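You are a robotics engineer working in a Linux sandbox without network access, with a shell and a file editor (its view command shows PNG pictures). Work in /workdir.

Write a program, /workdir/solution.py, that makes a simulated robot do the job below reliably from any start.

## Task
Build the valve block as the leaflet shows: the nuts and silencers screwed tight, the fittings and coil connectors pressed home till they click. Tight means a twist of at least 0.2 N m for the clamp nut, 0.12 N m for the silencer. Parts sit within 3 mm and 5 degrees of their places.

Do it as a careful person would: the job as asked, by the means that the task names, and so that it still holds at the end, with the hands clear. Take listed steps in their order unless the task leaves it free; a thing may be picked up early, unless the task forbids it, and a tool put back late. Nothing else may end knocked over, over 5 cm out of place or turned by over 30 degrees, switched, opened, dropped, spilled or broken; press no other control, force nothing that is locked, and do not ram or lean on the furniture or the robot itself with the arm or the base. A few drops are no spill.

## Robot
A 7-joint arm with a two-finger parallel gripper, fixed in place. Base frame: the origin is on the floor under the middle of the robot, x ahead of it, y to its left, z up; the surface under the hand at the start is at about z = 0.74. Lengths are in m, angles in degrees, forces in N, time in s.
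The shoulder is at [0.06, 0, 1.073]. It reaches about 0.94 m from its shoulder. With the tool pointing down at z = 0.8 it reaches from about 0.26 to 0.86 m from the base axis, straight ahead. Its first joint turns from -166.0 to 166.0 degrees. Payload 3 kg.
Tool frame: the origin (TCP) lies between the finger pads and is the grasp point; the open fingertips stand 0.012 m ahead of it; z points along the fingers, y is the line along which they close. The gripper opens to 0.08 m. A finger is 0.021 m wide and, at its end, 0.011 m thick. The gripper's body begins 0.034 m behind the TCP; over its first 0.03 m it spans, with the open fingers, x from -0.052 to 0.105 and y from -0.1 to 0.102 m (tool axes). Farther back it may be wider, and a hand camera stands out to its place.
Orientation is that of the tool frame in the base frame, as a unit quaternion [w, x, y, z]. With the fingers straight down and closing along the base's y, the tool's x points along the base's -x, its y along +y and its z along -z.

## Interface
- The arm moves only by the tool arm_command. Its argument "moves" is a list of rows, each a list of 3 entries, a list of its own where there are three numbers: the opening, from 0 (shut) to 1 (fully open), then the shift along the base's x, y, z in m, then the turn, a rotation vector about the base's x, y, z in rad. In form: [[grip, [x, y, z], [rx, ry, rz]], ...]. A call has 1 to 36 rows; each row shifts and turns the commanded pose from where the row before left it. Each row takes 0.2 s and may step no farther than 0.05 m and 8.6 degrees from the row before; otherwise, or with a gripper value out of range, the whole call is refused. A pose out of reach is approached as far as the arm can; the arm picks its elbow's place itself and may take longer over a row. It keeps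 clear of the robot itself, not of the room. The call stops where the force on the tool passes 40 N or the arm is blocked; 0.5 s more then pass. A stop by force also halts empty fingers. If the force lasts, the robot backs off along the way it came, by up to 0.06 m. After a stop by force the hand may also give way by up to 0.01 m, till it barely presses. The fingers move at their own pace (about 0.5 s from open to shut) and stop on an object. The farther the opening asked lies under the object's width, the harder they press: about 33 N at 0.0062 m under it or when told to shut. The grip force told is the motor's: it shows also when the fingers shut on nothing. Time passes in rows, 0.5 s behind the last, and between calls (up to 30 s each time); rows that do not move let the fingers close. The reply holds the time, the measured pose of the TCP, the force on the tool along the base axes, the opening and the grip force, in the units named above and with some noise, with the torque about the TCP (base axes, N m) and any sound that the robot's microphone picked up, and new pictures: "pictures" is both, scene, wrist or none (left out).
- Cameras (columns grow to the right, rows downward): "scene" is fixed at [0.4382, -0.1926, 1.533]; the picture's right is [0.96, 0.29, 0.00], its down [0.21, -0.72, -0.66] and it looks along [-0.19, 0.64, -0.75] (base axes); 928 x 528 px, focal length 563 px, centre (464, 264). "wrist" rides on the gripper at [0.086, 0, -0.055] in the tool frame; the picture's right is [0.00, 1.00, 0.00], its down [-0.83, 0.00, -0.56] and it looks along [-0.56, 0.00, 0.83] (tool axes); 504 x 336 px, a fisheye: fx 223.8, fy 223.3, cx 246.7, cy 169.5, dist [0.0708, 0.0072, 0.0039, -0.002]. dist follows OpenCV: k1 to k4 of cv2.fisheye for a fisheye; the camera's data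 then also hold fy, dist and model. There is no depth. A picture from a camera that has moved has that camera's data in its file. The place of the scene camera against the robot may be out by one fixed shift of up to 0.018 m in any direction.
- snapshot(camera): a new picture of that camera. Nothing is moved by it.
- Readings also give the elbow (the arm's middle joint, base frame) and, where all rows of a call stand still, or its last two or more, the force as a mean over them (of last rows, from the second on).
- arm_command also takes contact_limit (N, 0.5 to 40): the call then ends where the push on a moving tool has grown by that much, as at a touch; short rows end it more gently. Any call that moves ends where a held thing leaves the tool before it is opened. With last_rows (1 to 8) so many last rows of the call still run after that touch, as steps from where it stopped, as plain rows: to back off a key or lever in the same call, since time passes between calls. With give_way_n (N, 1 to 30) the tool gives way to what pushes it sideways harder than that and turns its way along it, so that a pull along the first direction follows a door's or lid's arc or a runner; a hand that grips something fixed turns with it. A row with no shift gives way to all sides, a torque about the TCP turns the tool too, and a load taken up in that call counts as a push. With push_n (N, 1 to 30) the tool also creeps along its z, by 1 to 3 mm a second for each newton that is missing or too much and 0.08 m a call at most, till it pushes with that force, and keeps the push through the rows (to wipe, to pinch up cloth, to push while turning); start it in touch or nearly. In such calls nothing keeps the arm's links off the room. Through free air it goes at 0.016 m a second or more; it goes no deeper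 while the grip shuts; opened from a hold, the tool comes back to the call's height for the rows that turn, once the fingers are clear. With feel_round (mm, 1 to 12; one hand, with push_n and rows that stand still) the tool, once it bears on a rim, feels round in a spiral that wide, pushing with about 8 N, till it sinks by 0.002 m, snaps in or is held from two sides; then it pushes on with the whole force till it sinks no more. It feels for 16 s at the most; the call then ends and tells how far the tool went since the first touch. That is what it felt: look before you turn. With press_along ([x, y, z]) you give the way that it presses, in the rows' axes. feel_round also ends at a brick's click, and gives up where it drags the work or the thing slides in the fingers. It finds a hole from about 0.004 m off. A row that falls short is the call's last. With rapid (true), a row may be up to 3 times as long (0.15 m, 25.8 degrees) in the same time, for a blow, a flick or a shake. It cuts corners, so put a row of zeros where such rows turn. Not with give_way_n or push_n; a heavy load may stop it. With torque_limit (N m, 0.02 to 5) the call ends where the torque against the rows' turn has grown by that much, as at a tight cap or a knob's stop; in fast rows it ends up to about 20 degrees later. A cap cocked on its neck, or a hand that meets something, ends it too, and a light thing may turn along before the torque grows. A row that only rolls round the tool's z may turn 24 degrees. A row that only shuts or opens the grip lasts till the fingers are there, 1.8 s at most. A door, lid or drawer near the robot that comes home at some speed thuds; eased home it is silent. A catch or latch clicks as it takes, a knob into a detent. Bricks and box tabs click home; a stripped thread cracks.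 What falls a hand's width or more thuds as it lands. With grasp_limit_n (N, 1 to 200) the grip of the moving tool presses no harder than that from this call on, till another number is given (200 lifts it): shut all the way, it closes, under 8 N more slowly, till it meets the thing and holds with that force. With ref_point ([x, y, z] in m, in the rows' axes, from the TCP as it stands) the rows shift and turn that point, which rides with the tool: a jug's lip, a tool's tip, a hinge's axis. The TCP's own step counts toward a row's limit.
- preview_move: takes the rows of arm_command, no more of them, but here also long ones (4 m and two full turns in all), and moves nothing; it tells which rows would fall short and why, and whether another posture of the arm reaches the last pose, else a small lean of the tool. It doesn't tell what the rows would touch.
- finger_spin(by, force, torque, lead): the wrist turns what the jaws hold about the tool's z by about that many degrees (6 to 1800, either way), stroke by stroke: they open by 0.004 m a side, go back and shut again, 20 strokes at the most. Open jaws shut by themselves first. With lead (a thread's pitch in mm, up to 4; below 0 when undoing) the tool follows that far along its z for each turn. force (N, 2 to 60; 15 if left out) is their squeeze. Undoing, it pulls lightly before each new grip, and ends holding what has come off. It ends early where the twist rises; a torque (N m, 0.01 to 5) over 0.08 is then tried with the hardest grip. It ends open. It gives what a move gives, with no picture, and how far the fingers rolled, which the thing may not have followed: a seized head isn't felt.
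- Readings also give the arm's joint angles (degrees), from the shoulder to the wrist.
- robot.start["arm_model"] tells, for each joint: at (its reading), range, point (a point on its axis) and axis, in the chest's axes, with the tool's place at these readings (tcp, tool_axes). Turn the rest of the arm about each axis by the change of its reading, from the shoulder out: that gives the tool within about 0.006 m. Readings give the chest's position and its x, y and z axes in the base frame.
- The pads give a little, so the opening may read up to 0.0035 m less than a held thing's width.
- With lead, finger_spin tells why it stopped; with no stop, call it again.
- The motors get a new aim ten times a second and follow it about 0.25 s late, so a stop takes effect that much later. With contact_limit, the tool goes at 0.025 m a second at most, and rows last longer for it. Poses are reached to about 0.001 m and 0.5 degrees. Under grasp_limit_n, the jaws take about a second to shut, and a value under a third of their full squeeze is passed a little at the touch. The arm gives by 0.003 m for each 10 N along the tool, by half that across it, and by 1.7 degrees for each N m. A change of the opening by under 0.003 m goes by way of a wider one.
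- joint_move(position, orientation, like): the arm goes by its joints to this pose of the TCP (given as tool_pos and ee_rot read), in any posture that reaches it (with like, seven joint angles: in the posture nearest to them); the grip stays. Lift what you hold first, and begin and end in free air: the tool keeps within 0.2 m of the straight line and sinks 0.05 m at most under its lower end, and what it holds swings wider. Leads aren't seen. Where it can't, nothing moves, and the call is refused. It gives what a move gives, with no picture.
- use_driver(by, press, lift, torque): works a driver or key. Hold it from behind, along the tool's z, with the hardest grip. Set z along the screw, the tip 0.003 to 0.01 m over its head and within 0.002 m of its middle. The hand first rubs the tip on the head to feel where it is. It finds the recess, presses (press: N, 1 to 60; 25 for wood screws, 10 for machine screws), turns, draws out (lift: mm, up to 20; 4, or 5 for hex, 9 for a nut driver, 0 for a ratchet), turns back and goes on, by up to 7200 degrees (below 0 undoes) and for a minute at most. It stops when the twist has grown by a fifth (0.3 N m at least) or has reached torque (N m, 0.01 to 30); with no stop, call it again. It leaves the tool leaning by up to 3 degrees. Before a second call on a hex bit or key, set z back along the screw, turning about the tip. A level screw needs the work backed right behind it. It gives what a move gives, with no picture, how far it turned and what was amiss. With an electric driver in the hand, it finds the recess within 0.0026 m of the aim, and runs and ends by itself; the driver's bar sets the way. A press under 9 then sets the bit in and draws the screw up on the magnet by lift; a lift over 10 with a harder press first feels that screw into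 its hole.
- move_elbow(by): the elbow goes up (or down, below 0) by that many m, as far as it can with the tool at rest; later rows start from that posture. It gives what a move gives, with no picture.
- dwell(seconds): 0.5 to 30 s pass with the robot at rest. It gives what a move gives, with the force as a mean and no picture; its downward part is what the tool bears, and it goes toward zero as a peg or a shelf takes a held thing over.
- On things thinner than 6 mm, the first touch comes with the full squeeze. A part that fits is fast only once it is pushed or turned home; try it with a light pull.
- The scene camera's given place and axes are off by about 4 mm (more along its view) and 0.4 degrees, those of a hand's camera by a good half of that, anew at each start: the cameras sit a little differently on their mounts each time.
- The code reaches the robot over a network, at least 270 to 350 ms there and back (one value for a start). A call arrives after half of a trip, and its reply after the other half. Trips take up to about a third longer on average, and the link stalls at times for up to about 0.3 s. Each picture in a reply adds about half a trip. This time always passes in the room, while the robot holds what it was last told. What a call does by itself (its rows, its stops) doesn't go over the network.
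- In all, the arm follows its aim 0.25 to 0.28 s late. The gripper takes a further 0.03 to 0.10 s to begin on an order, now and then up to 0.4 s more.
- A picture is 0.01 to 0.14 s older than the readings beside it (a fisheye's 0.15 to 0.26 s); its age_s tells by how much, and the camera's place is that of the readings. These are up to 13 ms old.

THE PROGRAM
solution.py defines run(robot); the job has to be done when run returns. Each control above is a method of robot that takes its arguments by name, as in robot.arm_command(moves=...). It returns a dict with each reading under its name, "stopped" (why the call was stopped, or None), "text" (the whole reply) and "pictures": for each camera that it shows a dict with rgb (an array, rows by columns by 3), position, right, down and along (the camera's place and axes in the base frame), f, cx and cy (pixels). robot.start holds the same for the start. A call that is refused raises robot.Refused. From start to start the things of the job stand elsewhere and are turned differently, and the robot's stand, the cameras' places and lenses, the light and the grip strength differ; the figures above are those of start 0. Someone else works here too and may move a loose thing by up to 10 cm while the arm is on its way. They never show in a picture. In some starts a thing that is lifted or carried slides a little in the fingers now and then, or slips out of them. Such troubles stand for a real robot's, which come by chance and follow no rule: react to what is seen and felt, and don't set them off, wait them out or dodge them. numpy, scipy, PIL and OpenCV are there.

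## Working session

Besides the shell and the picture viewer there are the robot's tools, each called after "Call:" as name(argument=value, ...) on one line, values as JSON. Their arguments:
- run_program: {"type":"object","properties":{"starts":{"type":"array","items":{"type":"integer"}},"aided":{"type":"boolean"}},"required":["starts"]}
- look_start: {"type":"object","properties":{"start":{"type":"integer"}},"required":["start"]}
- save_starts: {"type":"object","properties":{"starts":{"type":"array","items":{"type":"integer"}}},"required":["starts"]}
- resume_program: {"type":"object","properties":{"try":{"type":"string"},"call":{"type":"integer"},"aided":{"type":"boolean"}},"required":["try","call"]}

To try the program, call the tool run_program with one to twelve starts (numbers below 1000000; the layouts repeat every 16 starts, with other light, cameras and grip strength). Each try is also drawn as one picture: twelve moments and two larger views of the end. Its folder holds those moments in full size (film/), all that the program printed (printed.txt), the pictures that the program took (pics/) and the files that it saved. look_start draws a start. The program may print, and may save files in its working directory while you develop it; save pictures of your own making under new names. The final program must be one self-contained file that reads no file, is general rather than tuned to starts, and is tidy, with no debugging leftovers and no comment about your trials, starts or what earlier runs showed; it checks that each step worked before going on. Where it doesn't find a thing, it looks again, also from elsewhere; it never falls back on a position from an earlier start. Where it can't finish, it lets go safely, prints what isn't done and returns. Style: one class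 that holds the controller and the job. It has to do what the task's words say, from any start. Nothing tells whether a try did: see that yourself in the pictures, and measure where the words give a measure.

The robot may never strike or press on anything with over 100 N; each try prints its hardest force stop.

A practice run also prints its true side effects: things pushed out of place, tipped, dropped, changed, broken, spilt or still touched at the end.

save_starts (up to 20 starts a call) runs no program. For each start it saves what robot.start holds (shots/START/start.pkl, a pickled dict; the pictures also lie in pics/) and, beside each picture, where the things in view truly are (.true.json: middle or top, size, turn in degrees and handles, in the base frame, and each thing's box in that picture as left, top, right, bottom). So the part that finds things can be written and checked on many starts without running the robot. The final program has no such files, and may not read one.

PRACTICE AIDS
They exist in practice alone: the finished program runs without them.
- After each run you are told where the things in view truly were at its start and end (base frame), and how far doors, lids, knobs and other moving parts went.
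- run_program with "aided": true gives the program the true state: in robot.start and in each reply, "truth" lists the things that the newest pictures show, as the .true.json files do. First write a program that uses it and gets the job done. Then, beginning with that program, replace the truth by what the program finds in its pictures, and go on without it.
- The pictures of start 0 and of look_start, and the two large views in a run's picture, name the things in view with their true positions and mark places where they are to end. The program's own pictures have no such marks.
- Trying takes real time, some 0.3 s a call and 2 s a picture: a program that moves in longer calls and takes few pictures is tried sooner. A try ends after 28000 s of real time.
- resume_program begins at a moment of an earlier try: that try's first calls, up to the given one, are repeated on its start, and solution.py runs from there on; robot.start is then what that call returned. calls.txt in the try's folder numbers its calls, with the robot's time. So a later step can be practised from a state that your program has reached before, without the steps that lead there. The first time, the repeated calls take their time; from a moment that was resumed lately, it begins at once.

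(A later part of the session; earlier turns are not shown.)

```bash
cd /workdir; wc -l src/*; cat dev/build.sh; cat src/f_arm.py
```

```text
  151 src/a_geometry.py
  149 src/b_models.py
   40 src/c_vision0.py
   88 src/d_vision1.py
  215 src/e_vision2.py
  195 src/f_arm.py
  156 src/g_plan.py
  722 src/h_job.py
 1716 total
cd /workdir; cat src/[a-h]_*.py > dev/final.py
if [ "$1" = final ]; then cp dev/final.py solution.py; else cat dev/final.py dev/tail.py $1 > solution.py; fi


# The arm

def tool_pose(reading):
    pose = shift(*np.multiply(reading['tool_pos'], 1000) - TABLE_HEIGHT * Z)
    pose[:3, :3] = Rotation.from_quat(np.roll(reading['ee_rot'], -1)).as_matrix()
    return pose


def make_arm(start):
    """The arm's joints at the start, their useful ranges, and points that enclose its wrist and its column."""
    model = start['arm_model']
    pivots = (np.array(model['point']) + start['chest position']) * 1000 - TABLE_HEIGHT * Z
    axes, limits = unit(np.array(model['axis'])), np.array(model['range'])
    limits[3] += 26, 3  # the elbow is straight well before one limit, and works close to the other
    balls = pivots[5], pivots[5] + 75 * axes[5], pivots[6] - 90 * axes[6], pivots[6] - 150 * axes[6]
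    return Record(rest=np.array(model['at']), limits=limits, pivots=pivots, axes=axes, tool=tool_pose(start),
                  wrist=np.concatenate([middle + 58 * SIGHTS for middle in balls]),
                  column=[rod('unknown', 115, 0, pivots[0, 2] + 70, *pivots[0, :2])])


def links(arm, joints):
    """How each link has moved since the start, for each set of joint angles."""
    turns = (joints - arm.rest)[..., None] * arm.axes
    moves = motion(np.concatenate([0 * turns, turns], -1))
    moves[..., :3, 3] = arm.pivots - np.einsum('njab,jb->nja', moves[..., :3, :3], arm.pivots)
    for joint in range(1, 7):
        moves[:, joint] = moves[:, joint - 1] @ moves[:, joint]
    return moves


def solve(arm, tools, joints, kept=None):
    """Joint angles near the given ones for the tool poses, and which are reached; one joint may be kept as it is."""
    joints, busy = joints + np.zeros((len(tools), 7)), np.ones(len(tools), bool)
    lowest, highest = np.r_[arm.limits[:6] + (5.5, -5.5), [(-np.inf, np.inf)]].T
    ease = np.where(np.arange(7) == kept, 0, (1, 1, 0.25, 1, 1, 1, 1))
    for _ in range(20):
        angles = joints[busy]
        moves = links(arm, angles)
        reached = moves[:, 6] @ arm.tool
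        miss = np.c_[(tools[busy] - reached)[:, :3, 3], 300 * np.radians(spin(reached, tools[busy]))]
        axes = (moves[..., :3, :3] @ arm.axes[..., None])[..., 0]
        levers = reached[:, None, :3, 3] - (moves @ shift(*arm.pivots.T))[..., :3, 3]
        effects = ease[:, None] * np.concatenate([np.cross(axes, levers), 300 * axes], 2)
        for _ in range(2):
            step = np.linalg.solve(effects @ effects.swapaxes(1, 2) + 50 * np.eye(7), effects @ miss[..., None])
            effects *= np.where(step < 0, (angles > lowest)[..., None], (angles < highest)[..., None])
        step = ease * step[..., 0] / np.maximum(1, abs(step).max(1) / 0.5)
        joints[busy] = (angles + np.degrees(step)).clip(lowest, highest)
        busy[busy] = length(miss) > 1
        if not busy.any():
            break
    return joints, ~busy


def strain(arm, joints):
    """A cost that grows toward the joints' limits."""
    margins = np.minimum(joints - arm.limits[:, 0], arm.limits[:, 1] - joints)
    costs = 3 * ((1 - margins / 25).clip(0) ** 2).sum(1) + (joints[:, 4] / 70) ** 2
    return np.where(margins.min(1) > 5, costs + abs(joints[:, 6] - arm.limits[6].mean()) / 300, np.inf)


# Keeping clear

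CELL = 1.5
MAX_LEAN = 52
POSTURES = (  # joint angles to start from, the joint that is kept, and a cost
    ((0, 25, 0, 120, 0, 45, 0), 2, 0),
    ((0, 25, 0, 120, 0, -15, 0), 2, 1),
    ((-30, 25, 30, 120, 0, 25, 0), 2, 2.5),
    ((30, 25, -30, 120, 0, 25, 0), 2, 2.5),
    ((-65, -30, 85, 165, 70, 30, -45), 4, 3))
MARGINS = 1.5, 3, 4.5, 7.5, 12
ROOM_COSTS = np.array([np.inf, 12, 4, 1.5, 0.5, 0])


def make_ground(table, obstacles):
    """Height map round the table, grown by each margin, and how much bare table there is round each cell."""
    border = round(150 / CELL)
    frame = shift(table.width / 2 + border * CELL, border * CELL) @ inv(table.pose)
    heights = np.zeros((round(table.depth / CELL) + 2 * border, round(table.width / CELL) + 2 * border), np.float32)
    for solids, pose in obstacles:
        local = frame @ pose
        for body in solids:
            corners = apply(local, body.corners)[:, 1::-1] / CELL
            low, high = np.int32([corners.min(0), corners.max(0) + 2]).clip(0, heights.shape)
            window = slice(low[0], high[0]), slice(low[1], high[1])
            rows, columns = np.mgrid[window]
            eyes = apply(inv(local), np.dstack([columns * CELL, rows * CELL, np.full(rows.shape, 1000)]))
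            heights[window] = np.maximum(heights[window], 1000 - entry(body, eyes, -local[None, 2:3, :3]))
    layers = []
    for margin in MARGINS:
        disc = np.uint8(np.hypot(*np.mgrid[-8:9, -8:9]) < margin / CELL + 0.5)
        layers.append(cv2.dilate(heights + (heights > 0) * np.float32(max(0.6 * margin - 1.5, 0)), disc) + 1.5)
    bare = np.pad(np.uint8(heights == 0)[border:-border, border:-border], border)
    return Record(frame=frame, size=heights.shape, layers=np.reshape(layers, (len(MARGINS), -1)),
                  space=CELL * cv2.distanceTransform(bare, cv2.DIST_L2, 5).ravel())


def cells(ground, poses, points):
    """Map cells and heights of points that are carried to each of the poses."""
    local = np.float32(ground.frame @ poses)
    across, along, height = np.moveaxis(local[..., :3, :3] @ np.float32(points.T) + local[..., :3, 3:], -2, 0)
    rows, columns = np.int32(along / CELL + 0.5), np.int32(across / CELL + 0.5)
    return rows.clip(0, ground.size[0] - 1) * ground.size[1] + columns.clip(0, ground.size[1] - 1), height


def room(ground, poses, points):
    """For each pose, how many of the margins all the points keep."""
    index, height = cells(ground, poses, points)
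    near = np.nonzero(height < ground.layers[-1].take(index))
    kept = np.full(len(poses), len(MARGINS))
    np.minimum.at(kept, near[0], (height[near] > ground.layers[:, index[near]]).sum(0))
    return kept


@lru_cache(64)
def hand_points(narrow, wide):
    """Points on the hand as its fingers go from one opening to another."""
    solids = hand_solids(narrow)[:4] + hand_solids(wide)[:4] + hand_solids(wide)[5:]
    return np.float32(np.r_[edge_points(solids[:8], 3).points, face_points(solids[:8], 1000).points,
                            edge_points(solids[8:], 6).points, face_points(solids[8:], 2000).points])


def lean_costs(downness, limit):
    lean = np.degrees(np.arccos(downness.clip(-1, 1)))
    return np.where(lean < limit, (lean / 20) ** 2 + 0.6 * (lean > 7), np.inf)


def raised(poses, height):
    return shift(z=(height - poses[..., 2, 3]).clip(0)) @ poses


def postures(arm, ground, tools):
    """The best joint angles for each tool pose, which is to be reached from above, and their costs."""
    wrist = tools[:, :3, 3] - 200 * tools[:, :3, 2] - arm.pivots[0]
    bearing = np.degrees(np.arctan2(wrist[:, 1], wrist[:, 0]))
    yaw = np.degrees(np.arctan2(-tools[:, 0, 1] - tools[:, 1, 0], tools[:, 1, 1] - tools[:, 0, 0]))
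    headings = np.c_[bearing, np.zeros((len(tools), 5)), bearing - yaw]
    best, costs, middle = np.zeros((len(tools), 7)), np.full(len(tools), np.inf), arm.limits[6].mean()
    for guess, kept, penalty in POSTURES:
        rows = np.flatnonzero((costs > penalty + 1) & (length(wrist) < (810 if kept == 2 else 360)))
        if len(rows):
            low, reached = solve(arm, tools[rows], headings[rows] + guess, kept)
            low[:, 6] = (low[:, 6] - middle + 180) % 360 - 180 + middle
            high, also_reached = solve(arm, raised(tools[rows], 140), low)
            cost = penalty + sum(strain(arm, joints) + ROOM_COSTS[room(ground, links(arm, joints)[:, 5], arm.wrist)]
                                 for joints in (low, high)) / 2
            better = reached & also_reached & (cost < costs[rows])
            better &= (abs(high - low)[:, 3:].max(1) < 50) & (abs(low[:, 4]) < 100)
            best[rows[better]], costs[rows[better]] = low[better], cost[better]
    return best, costs


def rate(arm, ground, tools, hands, extras=0.0, lean=MAX_LEAN, cap=np.inf):
    """Costs of the likeliest tool poses, a row of them for each hand.

    They are infinite where the hand touches something, is out of reach or would cost more than the cap.
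    """
    costs = lean_costs(-tools[..., 2, 2], lean) + extras
    for row, poses, points in zip(costs, tools, hands):
        uphill = np.float32(poses[row < cap, 2])
        row[row < cap] += np.where((uphill[:, :3] @ points.T).min(1) + uphill[:, 3] > 1.5, 0, np.inf)
        row[np.argsort(row)[80:]] = np.inf
        row[row < cap] += ROOM_COSTS[room(ground, poses[row < cap], points)]
    costs[costs < cap] += postures(arm, ground, tools[costs < cap])[1]
    return np.where(costs < cap, costs, np.inf)


def plan_route(arm, ground, ends, end_joints, lowest, points, hub):
    """Low tool poses and their joint angles, by which the arm can swing from above one end to above the other.

    On its way it may stop at the start, halfway or at the goal, each drawn by some share toward a hub.
    """
    guide_joints = np.linspace(*end_joints, 3)
    guides = np.array([ends[0], links(arm, guide_joints)[1, 6] @ arm.tool, ends[1]])
    guides[1, :3, 3] = ends[:, :3, 3].mean(0)
    heights = [lowest] + [height for height in (60, 80, 100, 115, 130, 150, 180, 220, 280) if height > lowest]
    detours = ([], [(1, 0)], [(0, 0.35)], [(2, 0.35)], [(1, 0.5)], [(0, 0.35), (2, 0.35)], [(0, 0.9), (2, 0.9)],
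               [(0, 0.35), (1, 0.5), (2, 0.35)])
    ways = sorted(product(heights, detours), key=lambda way: way[0] + 45 * len(way[1]))
    for wanted, (height, detour) in product((max(room(ground, raised(ends, 500), points).min(), 1), 1), ways):
        stops = (0, 0), *detour, (2, 0)
        tools = np.array([shift(*pull * (hub - guides[stop, :3, 3])[:2]) @ guides[stop] for stop, pull in stops])
        tools = raised(tools, height)
        joints, reached = solve(arm, tools, guide_joints[[stop for stop, _ in stops]])
        if reached[1:].all() and strain(arm, joints[1:]).max() < np.inf:
            moves = links(arm, np.concatenate([np.linspace(one, other, 3 + int(abs(other - one).sum() / 2))
                                               for one, other in zip(joints, joints[1:])]))
            path = shift(z=-10) @ moves[:, 6] @ arm.tool
            if (path[:, 2, 3].min() > height - 50 and room(ground, moves[:, 5], arm.wrist).min() > 0
                    and room(ground, path, points).min() >= wanted):
                return tools, joints
    raise RuntimeError('no clear way for the hand')
```

```bash
cd /workdir; cat src/g_plan.py
```

```text
# Grasps

RELEASE_GAP = 7
STEP = 8  # the turn between two readings of the twist
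PATIENCE = 28  # for work without headway, in moves; a mishap counts as four


def handling(holds, symmetry, entry, push, rest=0, lean=33, steady=True, askew=False, clicks=False, thread=None):
    """How a kind of part is grasped and seated.

    Each hold is the axis along which the fingers close, a width, the middle of the contact and a cost. The
    part looks the same after a turn by its symmetry. The hand may come askew to flat sides, which then turn
    square between the fingers. The part meets its seat at the entry height and, pushed, sinks to its rest.
    """
    holds = [(*middle, *90 * np.cross(Y, axis), width, cost) for axis, width, middle, cost in holds]
    pad_spots = (0, 7, 0), (0, 3, 1), (0, 9.5, 2), (5, 7, 2), (-5, 7, 2), (5, 9.5, 3), (-5, 9.5, 3)
    gaps = [(16, 0, 0, 0), (9, 0, 0, 2.5), (5, 0, 0, 7)]
    if askew:
        gaps += [(16, -20, 0, 18), (16, 20, 0, 18), (24, 0, -30, 18), (24, 0, 30, 18)]
    table = np.array([(*hold, flip, tilt, *spot, *gap) for hold, flip, tilt, spot, gap
                      in product(holds, (0, 180), range(-180, 180, 10), pad_spots, gaps)])
    width, cost, flip, tilt, aside, ahead, off_middle, gap, slant, skew, awkward = table.T[6:]
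    contacts, pads = motion(table[:, :6]) @ down(0, 0, 0, flip, tilt), shift(-aside, 0, -ahead)
    return Record(grasps=contacts @ pads, approaches=contacts @ turn(X, slant) @ turn(Z, skew) @ pads,
                  square=slant + skew == 0, widths=width, openings=width + gap, costs=cost + off_middle + awkward,
                  twins=turn(Z, np.arange(0, 360, symmetry)), entry=entry, push=push, rest=rest, lean=lean,
                  steady=steady, clicks=clicks, thread=thread)


def make_handlings():
    """A thread has the degrees it runs, the tool's height over the seat, the twist needed and the twist aimed at."""
    block = [(Y, 56, (0, 0, 15), 0.5), (Z, 26.2, (0, -12, 13), 4), (X, 22, (0, 0, 20), 4)]
    block += [(X, 22, (0, y, 16), 1 + abs(y) / 8) for y in (-12, 0, 12)]
    valve = handling(block + [(Y, 20.9, (0, 17.3, 33.5), 0), (X, 20.8, (0, 17.3, 33.5), 2)], 360, 8, 12, askew=True)
    bar = [(Y, 16, (x, 0, 7), abs(x) / 12) for x in (0, 9, 16, 23, -16, 35, -35, 50, -50)]
    bar += [(Y, 16, (x, 0, 8.5), 4) for x in (0, 16, -16)] + [(Z, 9.7, (x, 0, 5), abs(x) / 12) for x in (0, 30, -30)]
    silencer = [(Y, 24.4, (0, 0, 19), 0), (Y, 18.6, (0, 0, 34), 6), (Z, 46.5, (0, 0, 23), 9)]
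    fitting = [(Y, 14, (0, 0, 19.5), 0), (Y, 14, (0, 0, 24), 1), (Z, 32, (0, 0, 16), 9)]
    return {
        'silencer': handling(silencer, 15, 7, 4, 3, steady=False,
                             thread=Record(run=1060, height=29, needed=0.12, aim=0.17)),
        'fitting': handling(fitting, 15, 9, 10, steady=False, clicks=True),
        'red valve': valve, 'green valve': valve, 'blue valve': valve,
        'blanking block': handling(block, 180, 8, 12, askew=True),
        'clamp bar': handling(bar, 180, 23, 10, lean=12),
        'nut': handling([(Y, 26.8, (0, 0, 8), 0), (Z, 16, (0, 0, 8), 9)], 15, 14, 4, 6,
                        thread=Record(run=2100, height=18, needed=0.2, aim=0.29)),
        'connector': handling([(Y, 21.6, (0, 0, 12), 0), (Z, 26, (0, 0, 13), 9)], 90, 7, 10, askew=True, clicks=True),
    }


def is_tight(thread, twists):
    """Whether the twist has twice passed its aim, or is as much as the fingers can give before they slip."""
    return (sum(twist > thread.aim for twist in twists) > 1
            or len(twists) > (12 if max(twists, default=0) > 1.2 * thread.needed else 40))


def make_seats():
    """The places on the manifold, with the leaflet's steps that fill them."""
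    steps = ([('silencer', *port, 24) for port in SILENCER_PORTS],
             [('fitting', *port, 22) for port in FITTING_PORTS],
             [(name, x, 16, BLOCK_TOP) for name, x in STATIONS.items()],
             [('clamp bar', 0, 10, 57.5)],
             [('nut', *stud, 67.5) for stud in STUDS],
             [('connector', x, 33.3, BLOCK_TOP + 40) for name, x in STATIONS.items() if 'valve' in name])
    return [Record(name=name, place=shift(*place), step=number, part=None, done=False, turned=0.0, twist=None)
            for number, step in enumerate(steps, 2) for name, *place in step]


def fits_in_hand(part, index):
    """Whether a grasp leaves the part touched by the pads alone."""
    kind, opening = part.kind, round(part.kind.openings[index])
    closing, coming = hand_points(round(kind.widths[index] + 4), opening), hand_points(opening, opening)
    points = np.r_[apply(kind.grasps[index], closing[length(closing) < 130]),
                   apply(kind.approaches[index], coming[length(coming) < 130])]
    return all((points @ body.planes[:, :3].T + body.planes[:, 3]).max(1).min() > 1.2 for body in part.shape.solids)


def releasing_hand(width):
    return hand_points(round(width), round(width + RELEASE_GAP))


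def least_lean(grasps, poses, limit, extras=0.0):
    """For each grasp, the least that its lean costs with the part at any of the poses."""
    ways, index = np.unique(grasps[:, :3, 2].round(4), axis=0, return_inverse=True)
    return (lean_costs(-ways @ poses[:, 2, :3].T, limit) + extras).min(1, initial=np.inf)[index.ravel()]


def plan_move(arm, ground, part, pose, goals=None, extras=0.0, lean=MAX_LEAN, cap=np.inf):
    """The cheapest grasp that works where a part lies and, if there are goals, at one of them."""
    kind, starts = part.kind, pose @ part.kind.twins
    ahead = np.zeros(len(kind.costs)) if goals is None else least_lean(kind.grasps, goals, lean, extras)
    bounds = kind.costs + least_lean(kind.approaches, starts, MAX_LEAN) + ahead
    best, order = Record(part=part, cost=np.inf), np.argsort(bounds)
    for batch in np.split(order, range(24, len(order), 24)):
        batch = batch[bounds[batch] < cap - 0.7]
        if not len(batch):
            break
        hands = [hand_points(round(kind.widths[index]), round(kind.openings[index])) for index in batch]
        tools = starts @ kind.approaches[batch, None]
        repeats = sum((length(tools[..., :3, 3] - failed[:3, 3]) < 8) & (abs(tools[..., :3, 1] @ failed[:3, 1]) > 0.9)
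                      for failed in part.failures)
        picks = rate(arm, ground, tools, hands, kind.costs[batch, None] + 8 * repeats, cap=cap)
        costs = np.where(picks.min(1) + ahead[batch] < cap, picks.min(1), np.inf)
        fit = [row for row in np.flatnonzero(costs < cap) if fits_in_hand(part, batch[row])]
        if fit and goals is not None:
            costs[fit] = rate(arm, ground, goals @ kind.grasps[batch[fit], None],
                              map(releasing_hand, kind.widths[batch[fit]]), costs[fit, None] + extras, lean, cap).min(1)
        if fit and costs[fit].min() < cap:
            row = fit[costs[fit].argmin()]
            index, cap = batch[row], costs[row]
            best = Record(part=part, cost=cap, start=starts[picks[row].argmin()], square=kind.square[index],
                          approach=kind.approaches[index], grasp=kind.grasps[index],
                          width=kind.widths[index], opening=kind.openings[index])
    return best


def set_on(height, poses, corners):
    """Poses moved up or down till the lowest of some corners is at a height."""
    return shift(z=height - apply(poses, corners)[..., 2].min(-1)) @ poses


def table_places(arm, ground, table, part):
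    """Open places for each way a part can rest and head, with costs that favour it upright.

    Each is a pose at which the part is let go, perhaps tipped a little, and the pose into which it falls.
    """
    across, along = np.meshgrid(np.linspace(-0.4, 0.4, 21) * table.width, np.arange(40, 0.7 * table.depth, 25))
    spots = (table.pose @ shift(across.T, along.T)).reshape(3, -1, 4, 4)
    awkward = ((length(spots[..., :2, 3] - arm.pivots[0, :2]) - 520) / 120) ** 2
    corners, outline = part.shape.corners, part.shape.edges.points[::len(part.shape.edges.points) // 40]
    for rest, yaw in product(part.shape.rests[0 if part.kind.steady else 1:], range(0, 360, 30)):
        ends = spots @ turn(Z, yaw) @ rest
        space = ground.space[cells(ground, ends, outline)[0]].min(-1)
        crowding = np.where(space > 10, 250 / (space + 1), np.inf) + awkward
        best = range(3), crowding.argmin(1)
        width, depth, height = np.ptp(apply(rest, corners), axis=0)
        tips = [(X, 0)] + [(axis, tip) for axis, base in ((X, depth), (Y, width)) for tip in (-30, -20, 20, 30)
                           if base < 60 and abs(tip) < 0.8 * np.degrees(np.arctan2(base, height))]
        for axis, tip in tips:
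            releases = set_on(0, spots[best] @ turn(Z, yaw) @ turn(axis, tip) @ rest, corners)
            yield from zip(releases, ends[best], crowding[best] + 25 * (1 - rest[2, 2]) + abs(tip) / 4)


def holder_places(ground, holder, part):
    """The like for a part that has no foot to stand on, with its stub in a free hole of the holder."""
    shoulder = np.concatenate([body.corners for body in part.shape.solids[1:]])
    for hole in HOLDER_HOLES:
        frames = holder.pose @ shift(*hole) @ turn(Z, np.arange(0, 360, 30))
        ends = set_on(HOLDER_TOP, frames, shoulder)
        if room(ground, shift(z=14) @ ends[:1], part.shape.edges.points)[0] > 2:
            for tip in range(-20, 21, 10):
                releases = set_on(HOLDER_TOP, frames @ turn(Y, tip) @ shift(z=-3.7), shoulder)
                yield from zip(releases, ends, [5 + abs(tip) / 4] * len(ends))
```

```bash
cd /workdir; cat src/h_job.py
```

```text
class ValveBlockJob:
    """The controller and the job. A RuntimeError stands for a mishap, after which the table is looked over anew."""

    def __init__(self, robot):
        self.robot, self.now, self.mishaps = robot, robot.start, (RuntimeError, robot.Refused)
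        self.aim, self.opening = self.tool, 1000 * self.now['width']
        self.arm = make_arm(robot.start)
        self.chance = np.random.default_rng(0)
        self.mount, self.table, self.voids = np.eye(4), None, []
        self.held, self.grasp, self.first_grasp = None, None, None
        self.width, self.clicked = 0.0, False
        self.seats, self.step = make_seats(), 1
        kinds = make_handlings()
        self.things = [Record(name=name, shape=shape, kind=kinds.get(name), pose=None, seat=None, failures=[])
                       for name, shape in make_shapes().items()
                       for _ in range(max(1, sum(seat.name == name for seat in self.seats)))]
        self.leaflet, self.manifold, self.holder = self.things[:3]

    # Moving

    @property
    def tool(self):
        return tool_pose(self.now)

    @property
    def joints(self):
        return np.array(self.now['joint angles'])

    def call(self, control, **arguments):
        """Works a control and returns why it stopped, if it did."""
        self.now = getattr(self.robot, control)(**arguments)
        heard = str(self.now.get('heard'))
        self.clicked = (self.clicked or 'snap' in heard or 'click' in heard) and 'pop' not in heard
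        if self.held and 1000 * self.now['width'] < self.width - 6:
            part, self.held, self.aim, self.opening = self.held, None, self.tool, RELEASE_GAP
            raise RuntimeError(f'the {part.name} slipped out of the fingers')
        return self.now['stopped']

    def glide(self, goal, speed=120.0, turning=40.0, least_rows=1, **limits):
        """Moves the tool along a straight line and returns whether one of the given limits stopped it."""
        way, swing = goal[:3, 3] - self.aim[:3, 3], spin(self.aim, goal)
        rows = max(least_rows, int(np.ceil(max(length(way) / speed, length(swing) / turning) / 0.2)))
        row = [min(self.opening / 80, 1.0), (way / rows / 1000).tolist(), np.radians(swing / rows).tolist()]
        for first in range(0, rows, 36):
            stopped = self.call('arm_command', moves=[row] * min(36, rows - first), **limits)
            if stopped:
                break
        lag = self.tool[:3, 3] - goal[:3, 3]
        if 'push_n' in limits:
            self.aim = self.tool if stopped else shift(z=lag[2] - GIVE * self.now['force'][2]) @ goal
        elif stopped and 'contact_limit' in limits:
            share = 1 + way @ lag / (way @ way + 1e-6)
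            self.aim = stepped(self.aim, share * way, np.clip(share, 0, 1) * swing)
        elif stopped or length(lag) > 15:
            self.aim = self.tool
            raise RuntimeError(stopped or 'the arm fell short')
        else:
            self.aim = goal
        return bool(stopped)

    def creep(self, goal, speed=25.0, force=4.0):
        """Moves the tool gently where nothing should be in the way."""
        if self.glide(goal, speed, contact_limit=force) and length(self.aim[:3, 3] - goal[:3, 3]) > 2:
            raise RuntimeError('the hand met something')

    def grip(self, opening):
        self.opening = opening
        self.glide(self.aim)

    def swing(self, goal, joints):
        """Moves the arm by its joints and returns whether it had a way there."""
        position = (goal[:3, 3] + TABLE_HEIGHT * Z) / 1000
        orientation = np.roll(Rotation.from_matrix(goal[:3, :3]).as_quat(), 1)
        try:
            stopped = self.call('joint_move', position=position.tolist(), orientation=orientation.tolist(),
                                like=joints.tolist())
        except self.robot.Refused:
            return False
        self.aim = self.tool if stopped else goal
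        if stopped:
            raise RuntimeError(stopped)
        return True

    def go(self, goal, above=0.0, opening=None):
        """Takes the hand up, across and down to a height above a goal, clear of all that is known."""
        if self.held:
            points = np.r_[releasing_hand(self.width), apply(inv(self.grasp), self.held.shape.edges.points)]
        else:
            points = hand_points(round(self.opening), round(self.opening))
        ground, stop = self.ground(), shift(z=above) @ goal
        last, costs = postures(self.arm, ground, goal[None])
        if costs[0] == np.inf:
            raise RuntimeError('a goal is out of reach')
        for extra in 0, 50, 60:
            tools, joints = plan_route(self.arm, ground, np.array([self.aim, goal]), np.r_[[self.joints], last],
                                       max(self.aim[2, 3], stop[2, 3]) + extra, points, apply(self.table.pose, 100 * Y))
            if tools[0, 2, 3] > self.aim[2, 3] + 1:
                self.glide(tools[0])
            if all(map(self.swing, tools[1:], joints[1:])):
                break
        else:
            raise RuntimeError('the arm finds no way')
        if opening not in (None, self.opening) or self.aim[2, 3] > stop[2, 3] + 1:
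            self.opening = self.opening if opening is None else opening
            self.glide(stop, 80)

    def feel(self):
        """The mean upward force on the tool."""
        self.call('dwell', seconds=1)
        return self.now['force'][2]

    def push(self, force, **feeling):
        """Presses down till the force is borne or a click is heard."""
        for _ in range(4):
            stopped = self.glide(self.aim, least_rows=6, push_n=force, press_along=[0, 0, -1], **feeling)
            if stopped or self.clicked or self.now['force'][2] > 0.6 * force:
                return

    def roll(self, degrees, way=np.zeros(3), pace=23, **limits):
        """Rolls the tool about its own axis, by the pace in each row, and returns how far it got."""
        rows, before, swing = int(abs(degrees) // pace) + 1, self.tool, self.aim[:3, 2] * degrees
        row = [self.opening / 80, (way / rows / 1000).tolist(), np.radians(swing / rows).tolist()]
        if self.call('arm_command', moves=[row] * rows, **limits):
            self.aim = self.tool
            if not limits:
                raise RuntimeError(self.now['stopped'])
            return (spin(self.tool, before)[2] + 10) % 360 - 10
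        self.aim = stepped(self.aim, way, swing)
        if 'push_n' in limits:
            self.aim[2, 3] = self.tool[2, 3] - GIVE * limits['push_n']
        return degrees

    def ease_off(self):
        if self.now['force'][2] > 2:
            self.glide(shift(z=GIVE * self.now['force'][2]) @ self.aim, 10)

    def let_go(self):
        """Takes the push off, opens the fingers a little and draws them up clear."""
        self.held = None
        self.ease_off()
        self.grip(self.width + RELEASE_GAP)
        self.glide(shift(z=25) @ self.aim, 30)

    # Knowing where things are

    def scenery(self, *left_out):
        """Solids and pose of each thing whose place is known."""
        for thing in self.things:
            if thing.seat:
                thing.pose = self.manifold.pose @ thing.seat.place
        if self.held:
            self.held.pose = self.tool @ inv(self.grasp)
        return [(thing.shape.solids, thing.pose) for thing in self.things
                if thing.pose is not None and not any(thing is other for other in left_out)]

    def ground(self, *left_out, step=0):
        """The map of what the hand must keep clear of, with the seats up to a step of the leaflet filled."""
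        solids = {thing.name: thing.shape.solids for thing in self.things}
        coming = [(solids[seat.name], self.manifold.pose @ seat.place) for seat in self.seats
                  if seat.step <= step and not seat.part]
        fixed = [(self.table.walls, self.table.pose), (self.arm.column, np.eye(4))]
        if self.leaflet.pose is not None:
            fixed.append((self.leaflet.shape.solids, self.leaflet.pose @ shift(y=-8)))
        return make_ground(self.table, fixed + self.scenery(self.held, *left_out) + coming)

    def loose_parts(self):
        return [thing for thing in self.things if thing.kind and not thing.seat and thing.pose is not None]

    def expect(self, views, *left_out):
        for view in views:
            expect(view, [(self.table.solids, self.table.pose)] + self.scenery(*left_out))

    def look(self):
        view = make_view(self.robot.snapshot(camera='wrist')['pictures']['wrist'], self.mount)
        view.masks = [(hand_solids(round(1000 * self.now['width']))[:5], self.tool)]
        self.expect([view])
        read_colours(view, view.expected == SHADE['table'])
        return view

    def look_from(self, tools):
        """Views from those of the tool poses that can be reached."""
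        ground, hand = self.ground(), hand_points(80, 80)
        costs = rate(self.arm, ground, np.array([tools]), [hand])[0]
        views = []
        for tool in np.array(tools)[costs < 10]:
            self.go(tool)
            views.append(self.look())
        return views

    def look_at(self, point, distance, last_view, *left_out):
        """A view of a point from a side where nothing hides it, and well away from the last view."""
        tools = down(*point, np.arange(0, 360, 20), [[0], [20], [40]]).reshape(-1, 4, 4) @ shift(z=-distance)
        eyes = apply(tools, apply(inv(self.tool), last_view.pose[:3, 3]))
        costs = rate(self.arm, self.ground(), tools[None], [hand_points(80, 80)])[0]
        costs += length(spin(self.aim, tools)) / 40 + 20 * (1 - length(eyes - last_view.pose[:3, 3]) / 110).clip(0)
        for solids, pose in self.scenery(*left_out):
            costs += 10 * ~in_sight(solids, apply(inv(pose), point + 0 * eyes), apply(inv(pose), eyes))
        return self.look_from([tools[costs.argmin()]])

    def refit(self, thing, views, reach=1.5):
        """Corrects a thing's place on the table, and returns whether the views bear it out."""
        self.expect(views, thing)
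        spread = slides(thing.shape, reach) * [1, 1, 0, 0, 0, 1]
        match = settle(thing.shape, thing.pose[None], views, spread, self.chance)
        if match.quality > thing.shape.doubt and match.seen > 0.15:
            thing.pose = untwisted(thing.shape, match.pose, thing.pose)
            return True
        return False

    def refit_manifold(self, view):
        """Follows the manifold as it creeps, by its own edges and those of the parts that are done."""
        done = [seat for seat in self.seats if seat.done]
        solids = self.manifold.shape.solids + [solid(body.colour, apply(seat.place, body.corners))
                                               for seat in done for body in seat.part.shape.solids]
        block = Record(solids=solids, edges=edge_points(solids, 3), middle=self.manifold.shape.middle)
        for reach in 0, 3:
            if reach and not self.refit(self.manifold, [view], reach):
                raise RuntimeError('the manifold is not where it was')
            self.expect([view], self.manifold, *(seat.part for seat in done))
            self.manifold.pose, _, share = align(block, self.manifold.pose, [view], (1.5, 1.5, 0, 0, 0, 0.6),
                                                 spans=(6, 4, 3, 2, 1.5))
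            if share > 0.52:
                return

    def refit_held(self, view, trusted=True):
        """Corrects the grasp by how the held part is seen: much as it was taken, or slid between the fingers."""
        part, taken = self.held, self.tool @ inv(self.first_grasp)
        self.expect([view], part)
        snug, slid = (settle(part.shape, taken[None], [view], np.array(spread), self.chance, self.tool)
                      for spread in ((0.4, 0.2, 1.5, 0.2, 0.5, 0.2), (2, 0.3, 4, 0.5, 7, 0.5)))
        has_slid = slid.quality > max((1.2 if trusted else 1) * snug.quality, part.shape.doubt)
        self.grasp = inv(untwisted(part.shape, (slid if has_slid else snug).pose, taken)) @ self.tool
        if has_slid:
            self.first_grasp = self.grasp

    def find(self, thing, views):
        """Searches the views for a thing, on the table or lying loose in a seat, and enters it in them."""
        matches = search(thing.shape, views, self.table, self.scenery(thing) + self.voids, self.chance)
        matches += [self.in_seat(thing.shape, seat, views, thing.kind.rest)
                    for seat in self.open_seats(thing) if seat.step <= self.step]
        matches = [match for match in matches if match.quality > thing.shape.doubt and match.seen > 0.3]
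        if matches:
            thing.pose = max(matches, key=lambda match: match.merit).pose
            for view in views:
                paint(view, thing.shape.solids, thing.pose)

    def find_manifold(self, views):
        """Searches the views for the manifold, whatever is seated on it."""
        block = self.manifold, *(seat.part for seat in self.seats)
        self.expect(views, *block)
        matches = search(self.manifold.shape, views, self.table, self.scenery(*block), self.chance)
        best = max(matches, key=lambda match: match.merit, default=None)
        if best and best.quality > 0.7 * self.manifold.shape.doubt:
            self.manifold.pose = best.pose

    def overview(self, spread=0.0):
        """Views of the whole table; with a spread, from places and directions that differ at random."""
        places = [(0, 115, 90), (-0.24, 115, 90), (-0.21, 245, 115), (0.28, 245, 70), (0.24, 115, 90)]
        places = places + spread * self.chance.uniform(-1, 1, (5, 3)) * (0.17, 70, 60)
        return self.look_from([self.table.pose @ down(x * self.table.width, y, 215, yaw) for x, y, yaw in places])

    def corner_views(self, last_view):
        corners = np.array(list(product((-0.38, 0.38), (0.12, 0.72), [20]))) * (self.table.width, self.table.depth, 1)
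        return [view for corner in apply(self.table.pose, corners) for view in self.look_at(corner, 170, last_view)]

    def survey(self, views):
        """Finds everything afresh, and looks again from elsewhere while something is missing."""
        for attempt in range(3):
            if attempt:
                views = views[-5:] + (self.corner_views(views[-1]) if attempt == 1 else self.overview(1.0))
            moved = not self.refit(self.manifold, views)
            for thing in self.things[2:]:
                if not thing.seat and thing is not self.held:
                    thing.pose = None
            if moved:
                self.find_manifold(views)
            self.expect(views)
            for thing in self.things:
                if thing.pose is None:
                    self.find(thing, views)
            self.voids = []
            if all(thing.pose is not None for thing in self.things):
                return

    def come_over_table(self):
        """Finds the table in the scene camera's picture and brings the arm over it with the elbow on top."""
        view = make_view(self.robot.snapshot(camera='scene')['pictures']['scene'])
< truncated lines 290-401 >
...e, self.loose_parts()):
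            near = length(apply(part.pose, part.shape.corners) - other.pose[:3, 3]).min() < 130
            if near and other is not part and self.plan(part, other).cost < np.inf:
                plan = self.plan(other)
                if plan.cost < np.inf:
                    return plan
        raise RuntimeError(f'no way to take hold of the {due[0].name}')

    # Handling parts

    def take(self, part, grasp):
        self.held, self.grasp, self.first_grasp = part, grasp, grasp

    def pick(self, plan):
        """Takes a part as planned, aiming by a last picture."""
        part = plan.part
        part.failures.append(plan.start @ plan.approach)
        self.go(plan.start @ plan.approach, 30, plan.opening)
        part.pose = plan.start
        if not self.refit(part, [self.look()]) or length(part.pose[:3, 3] - plan.start[:3, 3]) > 6:
            raise RuntimeError(f'the {part.name} is not where it was')
        goal, self.width = part.pose @ plan.approach, plan.width
        self.glide(shift(z=24) @ goal, 25)
        self.creep(goal)
        self.grip(0)
        if not -4.5 < 1000 * self.now['width'] - plan.width < (2 if plan.square else 9):
            self.grip(plan.opening)
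            raise RuntimeError(f'the fingers did not close squarely on the {part.name}')
        error = inv(goal) @ self.tool
        self.take(part, plan.grasp @ shift(error[0, 3], 0, error[2, 3]))
        if self.glide(shift(z=12) @ self.aim, 25, contact_limit=10):
            for seat in self.open_seats(part):
                if length((self.manifold.pose @ seat.place - part.pose)[:3, 3]) < 3 + part.kind.rest:
                    return self.leave_in(seat)
            self.let_go()
            raise RuntimeError(f'the {part.name} is caught')
        part.failures.pop()

    def choose_place(self):
        """Where the held part is let go, how high above that the hand is sure to be clear, and how it then lies."""
        part, ground = self.held, self.ground()
        releases, ends, extras = self.parking_places(part, ground)
        later, hand = self.ground(step=self.open_seats(part)[0].step - 1), releasing_hand(self.width)
        options = []
        for spare, penalty in (0, 0), (2, 14), (6, 30), (15, 60):
            costs = rate(self.arm, ground, (shift(z=spare) @ releases @ self.grasp)[None], [hand], extras + penalty)[0]
            for index in np.argsort(costs)[:10]:
                if costs[index] < min(options, default=(np.inf,))[0] - 6:
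                    seating = min(self.plan_seating(part, ends[index], later, 30).cost, 30)
                    options.append((costs[index] + seating, spare, index))
        if not options:
            raise RuntimeError(f'no place to set the {part.name} down')
        _, spare, index = min(options)
        return releases[index], spare, ends[index]

    def park(self):
        """Sets the held part down at an open place from which it can be taken well."""
        part = self.held
        release, spare, end = self.choose_place()
        in_holder = apply(end, part.shape.corners)[:, 2].min() > 1
        self.go(shift(z=spare) @ release @ self.grasp, 25)
        view, before = self.look(), self.holder.pose
        if in_holder and self.refit(self.holder, [view], 3):
            release, end = self.holder.pose @ inv(before) @ [release, end]
        self.refit_held(view)
        target = shift(z=spare) @ release @ self.grasp
        if not self.glide(shift(z=12) @ target, 25, contact_limit=3):
            self.glide(shift(z=-3) @ target, 8, contact_limit=2)
        if in_holder and self.tool[2, 3] > target[2, 3] + 2.5:
            self.push(3, feel_round=3)
            if self.tool[2, 3] > target[2, 3] + 4:
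                raise RuntimeError(f'the {part.name} does not go into the holder')
        if part.shape.slopes and end[2, 2] < 0.5:
            self.topple()
        self.let_go()
        part.pose = end

    def topple(self):
        """Tips the held bar from its edge onto its face with one finger, which rises as the bar does."""
        self.held = None
        self.ease_off()
        self.grip(self.width + 20)
        self.glide(set_on(11, self.aim, hand_points(30, 30)) @ shift(y=10), 15)
        for along, up in (4, 2.2), (5, 1), (7, 0), (-3, 20):
            self.glide(shift(z=up) @ self.aim @ shift(y=along), 12)

    def holds_fast(self):
        """Tries what is between the fingers with a light pull."""
        before = self.aim
        self.glide(shift(z=GIVE * self.feel() + 1.8) @ self.aim, 5)
        fast = self.feel() < -2.5
        self.glide(before, 5)
        return fast

    def press_home(self, target):
        """Lowers the held part into its seat and presses it; returns whether it went in."""
        kind, self.clicked = self.held.kind, False
        sunk = target[2, 3] + kind.rest + min(4, 0.4 * (kind.entry - kind.rest))
        if not self.glide(shift(z=kind.entry + 3) @ target, 15, contact_limit=4):
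            self.glide(shift(z=-3) @ target, 7, contact_limit=4)
        self.push(kind.push)
        if self.tool[2, 3] > sunk and not self.clicked:
            self.push(kind.push, feel_round=3)
            self.push(kind.push)
        if self.tool[2, 3] < sunk and kind.clicks and not self.clicked:
            self.push(1.8 * kind.push)
            return self.clicked or self.holds_fast()
        return self.clicked or self.tool[2, 3] < sunk

    def leave_in(self, seat):
        """Lets go of the held part in a seat and looks whether it stays there."""
        part = self.held
        seat.part, seat.done, part.seat = part, not part.kind.thread, seat
        self.let_go()
        if seat.done:
            self.check_seated([seat], [self.look()])

    def insert(self):
        """Carries the held part to a seat and presses it in."""
        part, poses = self.held, self.seat_poses(self.held)
        costs = rate(self.arm, self.ground(), (poses @ self.grasp)[None], [releasing_hand(self.width)],
                     lean=part.kind.lean + 5)[0]
        if costs.min() == np.inf:
            return self.park()
        seat = self.open_seats(part)[costs.argmin() // len(part.kind.twins)]
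        place = inv(self.manifold.pose) @ poses[costs.argmin()]
        self.go(self.manifold.pose @ place @ self.grasp, max(95 - place[2, 3], 35))
        for attempt in range(4):
            view = self.look()
            self.refit_manifold(view)
            self.refit_held(view, trusted=attempt < 2)
            target = self.manifold.pose @ place @ self.grasp
            if attempt and self.press_home(target):
                return self.leave_in(seat)
            clear = shift(z=part.kind.entry + 14) @ target
            self.ease_off()
            if not attempt:
                self.glide(clear, 40, 20)
            elif self.glide(raised(self.aim, clear[2, 3]), 20, contact_limit=10):
                return self.leave_in(seat)
        self.park()
        raise RuntimeError(f'the {part.name} does not go in')

    def in_seat(self, shape, seat, views, slack):
        """How well the views show a part in a seat, or raised by up to some slack."""
        poses = shift(z=np.linspace(0, slack, 3)) @ self.manifold.pose @ seat.place
        return settle(shape, poses, views, np.r_[0.5, 0.5, 0.7, 0, 0, 0.5], self.chance)

    def vacate(self, seat):
        seat.part.seat = None
        seat.part, seat.done = None, False

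    def check_seated(self, seats, views):
        """Frees a seat whose part is not seen in it."""
        for seat in seats:
            part = seat.part
            self.expect(views, part)
            match = self.in_seat(part.shape, seat, views, 0 if seat.done else part.kind.rest)
            if match.seen > 0.45 and match.quality < 0.45 * part.shape.doubt:
                self.vacate(seat)
                raise RuntimeError(f'the {seat.name} is not in its seat')

    def screwing_arc(self, seat, width):
        """The tool pose from which the hand can roll farthest round a seat, and how far that is."""
        over = self.manifold.pose @ seat.place @ down(0, 0, seat.part.kind.thread.height, 0)
        ground, tools = self.ground(seat.part), over @ turn(Z, [0, 120, 240])
        joints, costs = postures(self.arm, ground, tools)
        off_middle = joints[costs.argmin(), 6] - self.arm.limits[6].mean()
        tools = tools[costs.argmin()] @ turn(Z, np.arange(-140, 141, 4) - off_middle)
        ends = np.flatnonzero(np.diff(np.r_[0, room(ground, tools, releasing_hand(width)) > 1, 0])).reshape(-1, 2)
        if not len(ends):
            raise RuntimeError(f'no room to turn the {seat.name}')
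        first, beyond = max(ends, key=np.ptp)
        spare = max(beyond - first - 60, 0) // 2
        return tools[first + spare], 4 * (beyond - first - 1 - 2 * spare)

    def tighten(self, thread, arc, twists):
        """Turns on in small steps, noting the twist after each, while it is there but not yet enough."""
        rolled = 0
        while rolled + STEP < arc and not is_tight(thread, twists):
            yielding = (0.12 * np.multiply(self.now['force'], (1, 1, 2))).clip(-0.6, 0.6)
            rolled += self.roll(STEP, yielding, pace=3)
            twists.append(self.now['torque'][2])
            if len(twists) > 4 and max(twists[-5:]) < 0.075:
                twists.clear()
                break
        return rolled

    def stroke(self, thread, span, twists):
        """One turn of the hand: briskly while the part runs freely, in steps once it has seated."""
        rolled = 0
        for _ in range(4):
            if not twists and rolled + STEP < span:
                rolled += self.roll(span - rolled, pace=16, push_n=3, torque_limit=0.6 * thread.needed + 0.02)
            rolled += self.tighten(thread, span - rolled, twists)
        return rolled

    def unscrew(self, seat, start, span):
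        """Turns a part back to the start of its thread."""
        for _ in range(int(seat.turned // span) + 2):
            self.grip(self.width + RELEASE_GAP)
            self.roll(span, start[:3, 3] - self.aim[:3, 3])
            self.grip(0)
            self.roll(-span, pace=16)
        seat.turned = 0.0

    def screw(self, seat):
        """Turns a part stroke by stroke till it is tight."""
        part, thread, self.width = seat.part, seat.part.kind.thread, seat.part.kind.widths[0]
        self.go(self.screwing_arc(seat, self.width)[0], 30, self.width + 12)
        view = self.look()
        self.refit_manifold(view)
        self.check_seated([seat], [view])
        start, span = self.screwing_arc(seat, self.width)
        self.creep(start)
        twists, backed_off = [], False
        for _ in range(int(1.5 * thread.run / span) + 8):
            self.grip(0)
            if not -4.5 < 1000 * self.now['width'] - self.width < 2:
                self.let_go()
                raise RuntimeError(f'the fingers did not close squarely on the {seat.name}')
            rolled = self.stroke(thread, span, twists)
            seat.turned += rolled
            if is_tight(thread, twists) and (backed_off or seat.turned > 0.5 * thread.run):
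                seat.done, seat.twist = True, max(twists)
                return self.let_go()
            self.grip(self.width + RELEASE_GAP)
            self.roll(-rolled, start[:3, 3] - self.aim[:3, 3])
            if is_tight(thread, twists):
                self.unscrew(seat, start, span)
                twists, backed_off = [], True
        self.grip(0)
        if self.holds_fast():
            self.let_go()
        else:
            self.vacate(seat)
            self.take(part, inv(shift(z=part.kind.rest) @ part.pose) @ self.tool)
        raise RuntimeError(f'the {seat.name} does not come tight')

    # The job

    def move(self, plan):
        """Inspects a part, plans again by what is seen, and takes it up."""
        part, tool = plan.part, plan.start @ plan.approach
        part.failures.append(tool)
        self.inspect(part, tool, plan.opening)
        part.failures.pop()
        plan = self.plan(part)
        if plan.cost < np.inf:
            self.pick(plan)
        if self.held:
            self.insert() if plan.seats else self.park()

    def advance(self):
        """Does the next piece of work."""
        waiting = [seat for seat in self.seats if not seat.done]
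        loose = [seat for seat in waiting if seat.part]
        if self.held:
            self.insert() if self.open_seats(self.held)[0].step == self.step else self.park()
        elif loose:
            self.screw(loose[0])
        elif waiting[0].step != self.step:
            self.step = waiting[0].step
            for part in self.loose_parts():
                if self.will_be_shut_in(part):
                    plan = self.plan(part)
                    if plan.cost < np.inf:
                        self.move(plan)
        else:
            self.move(self.choose())

    def reorient(self):
        """Looks the table over, from scratch as long as the work has not begun."""
        if self.step == 1:
            self.come_over_table()
            self.get_bearings()
        else:
            self.glide(shift(z=20) @ self.aim, 30)
            self.survey(self.overview(0.3))

    def build(self):
        """Works till all is done, or till many moves and mishaps in a row have brought no headway."""
        most_done, patience, lost = 0, PATIENCE, True
        while most_done < len(self.seats) and patience > 0:
            try:
                if lost:
                    self.reorient()
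                lost, patience = False, patience - 1
                self.advance()
            except self.mishaps as mishap:
                print(f'Setback: {mishap}.')
                lost, patience = True, patience - 3
            done = sum(seat.done for seat in self.seats)
            if done > most_done:
                most_done, patience = done, PATIENCE

    def put_down(self):
        """Sets the held part down at an open place or, failing that, right below."""
        try:
            self.park()
        except RuntimeError:
            if self.held:
                self.glide(shift(z=-self.aim[2, 3]) @ self.aim, 25, contact_limit=3)
                self.let_go()

    def finish(self):
        """Builds the block, leaves the hand empty and clear, and tells what is not done."""
        self.build()
        try:
            if self.held:
                self.put_down()
            self.glide(raised(self.aim, 180))
        except self.mishaps as mishap:
            print(f'While drawing back: {mishap}.')
        faults = [f'{seat.name} not fitted' for seat in self.seats if not seat.done]
        faults += [f'{seat.name} not tight' for seat in self.seats
                   if seat.done and seat.twist and seat.twist < seat.part.kind.thread.needed]
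        print('Not done: ' + ', '.join(faults) + '.' if faults else 'The valve block is built.')


def run(robot):
    ValveBlockJob(robot).finish()
```

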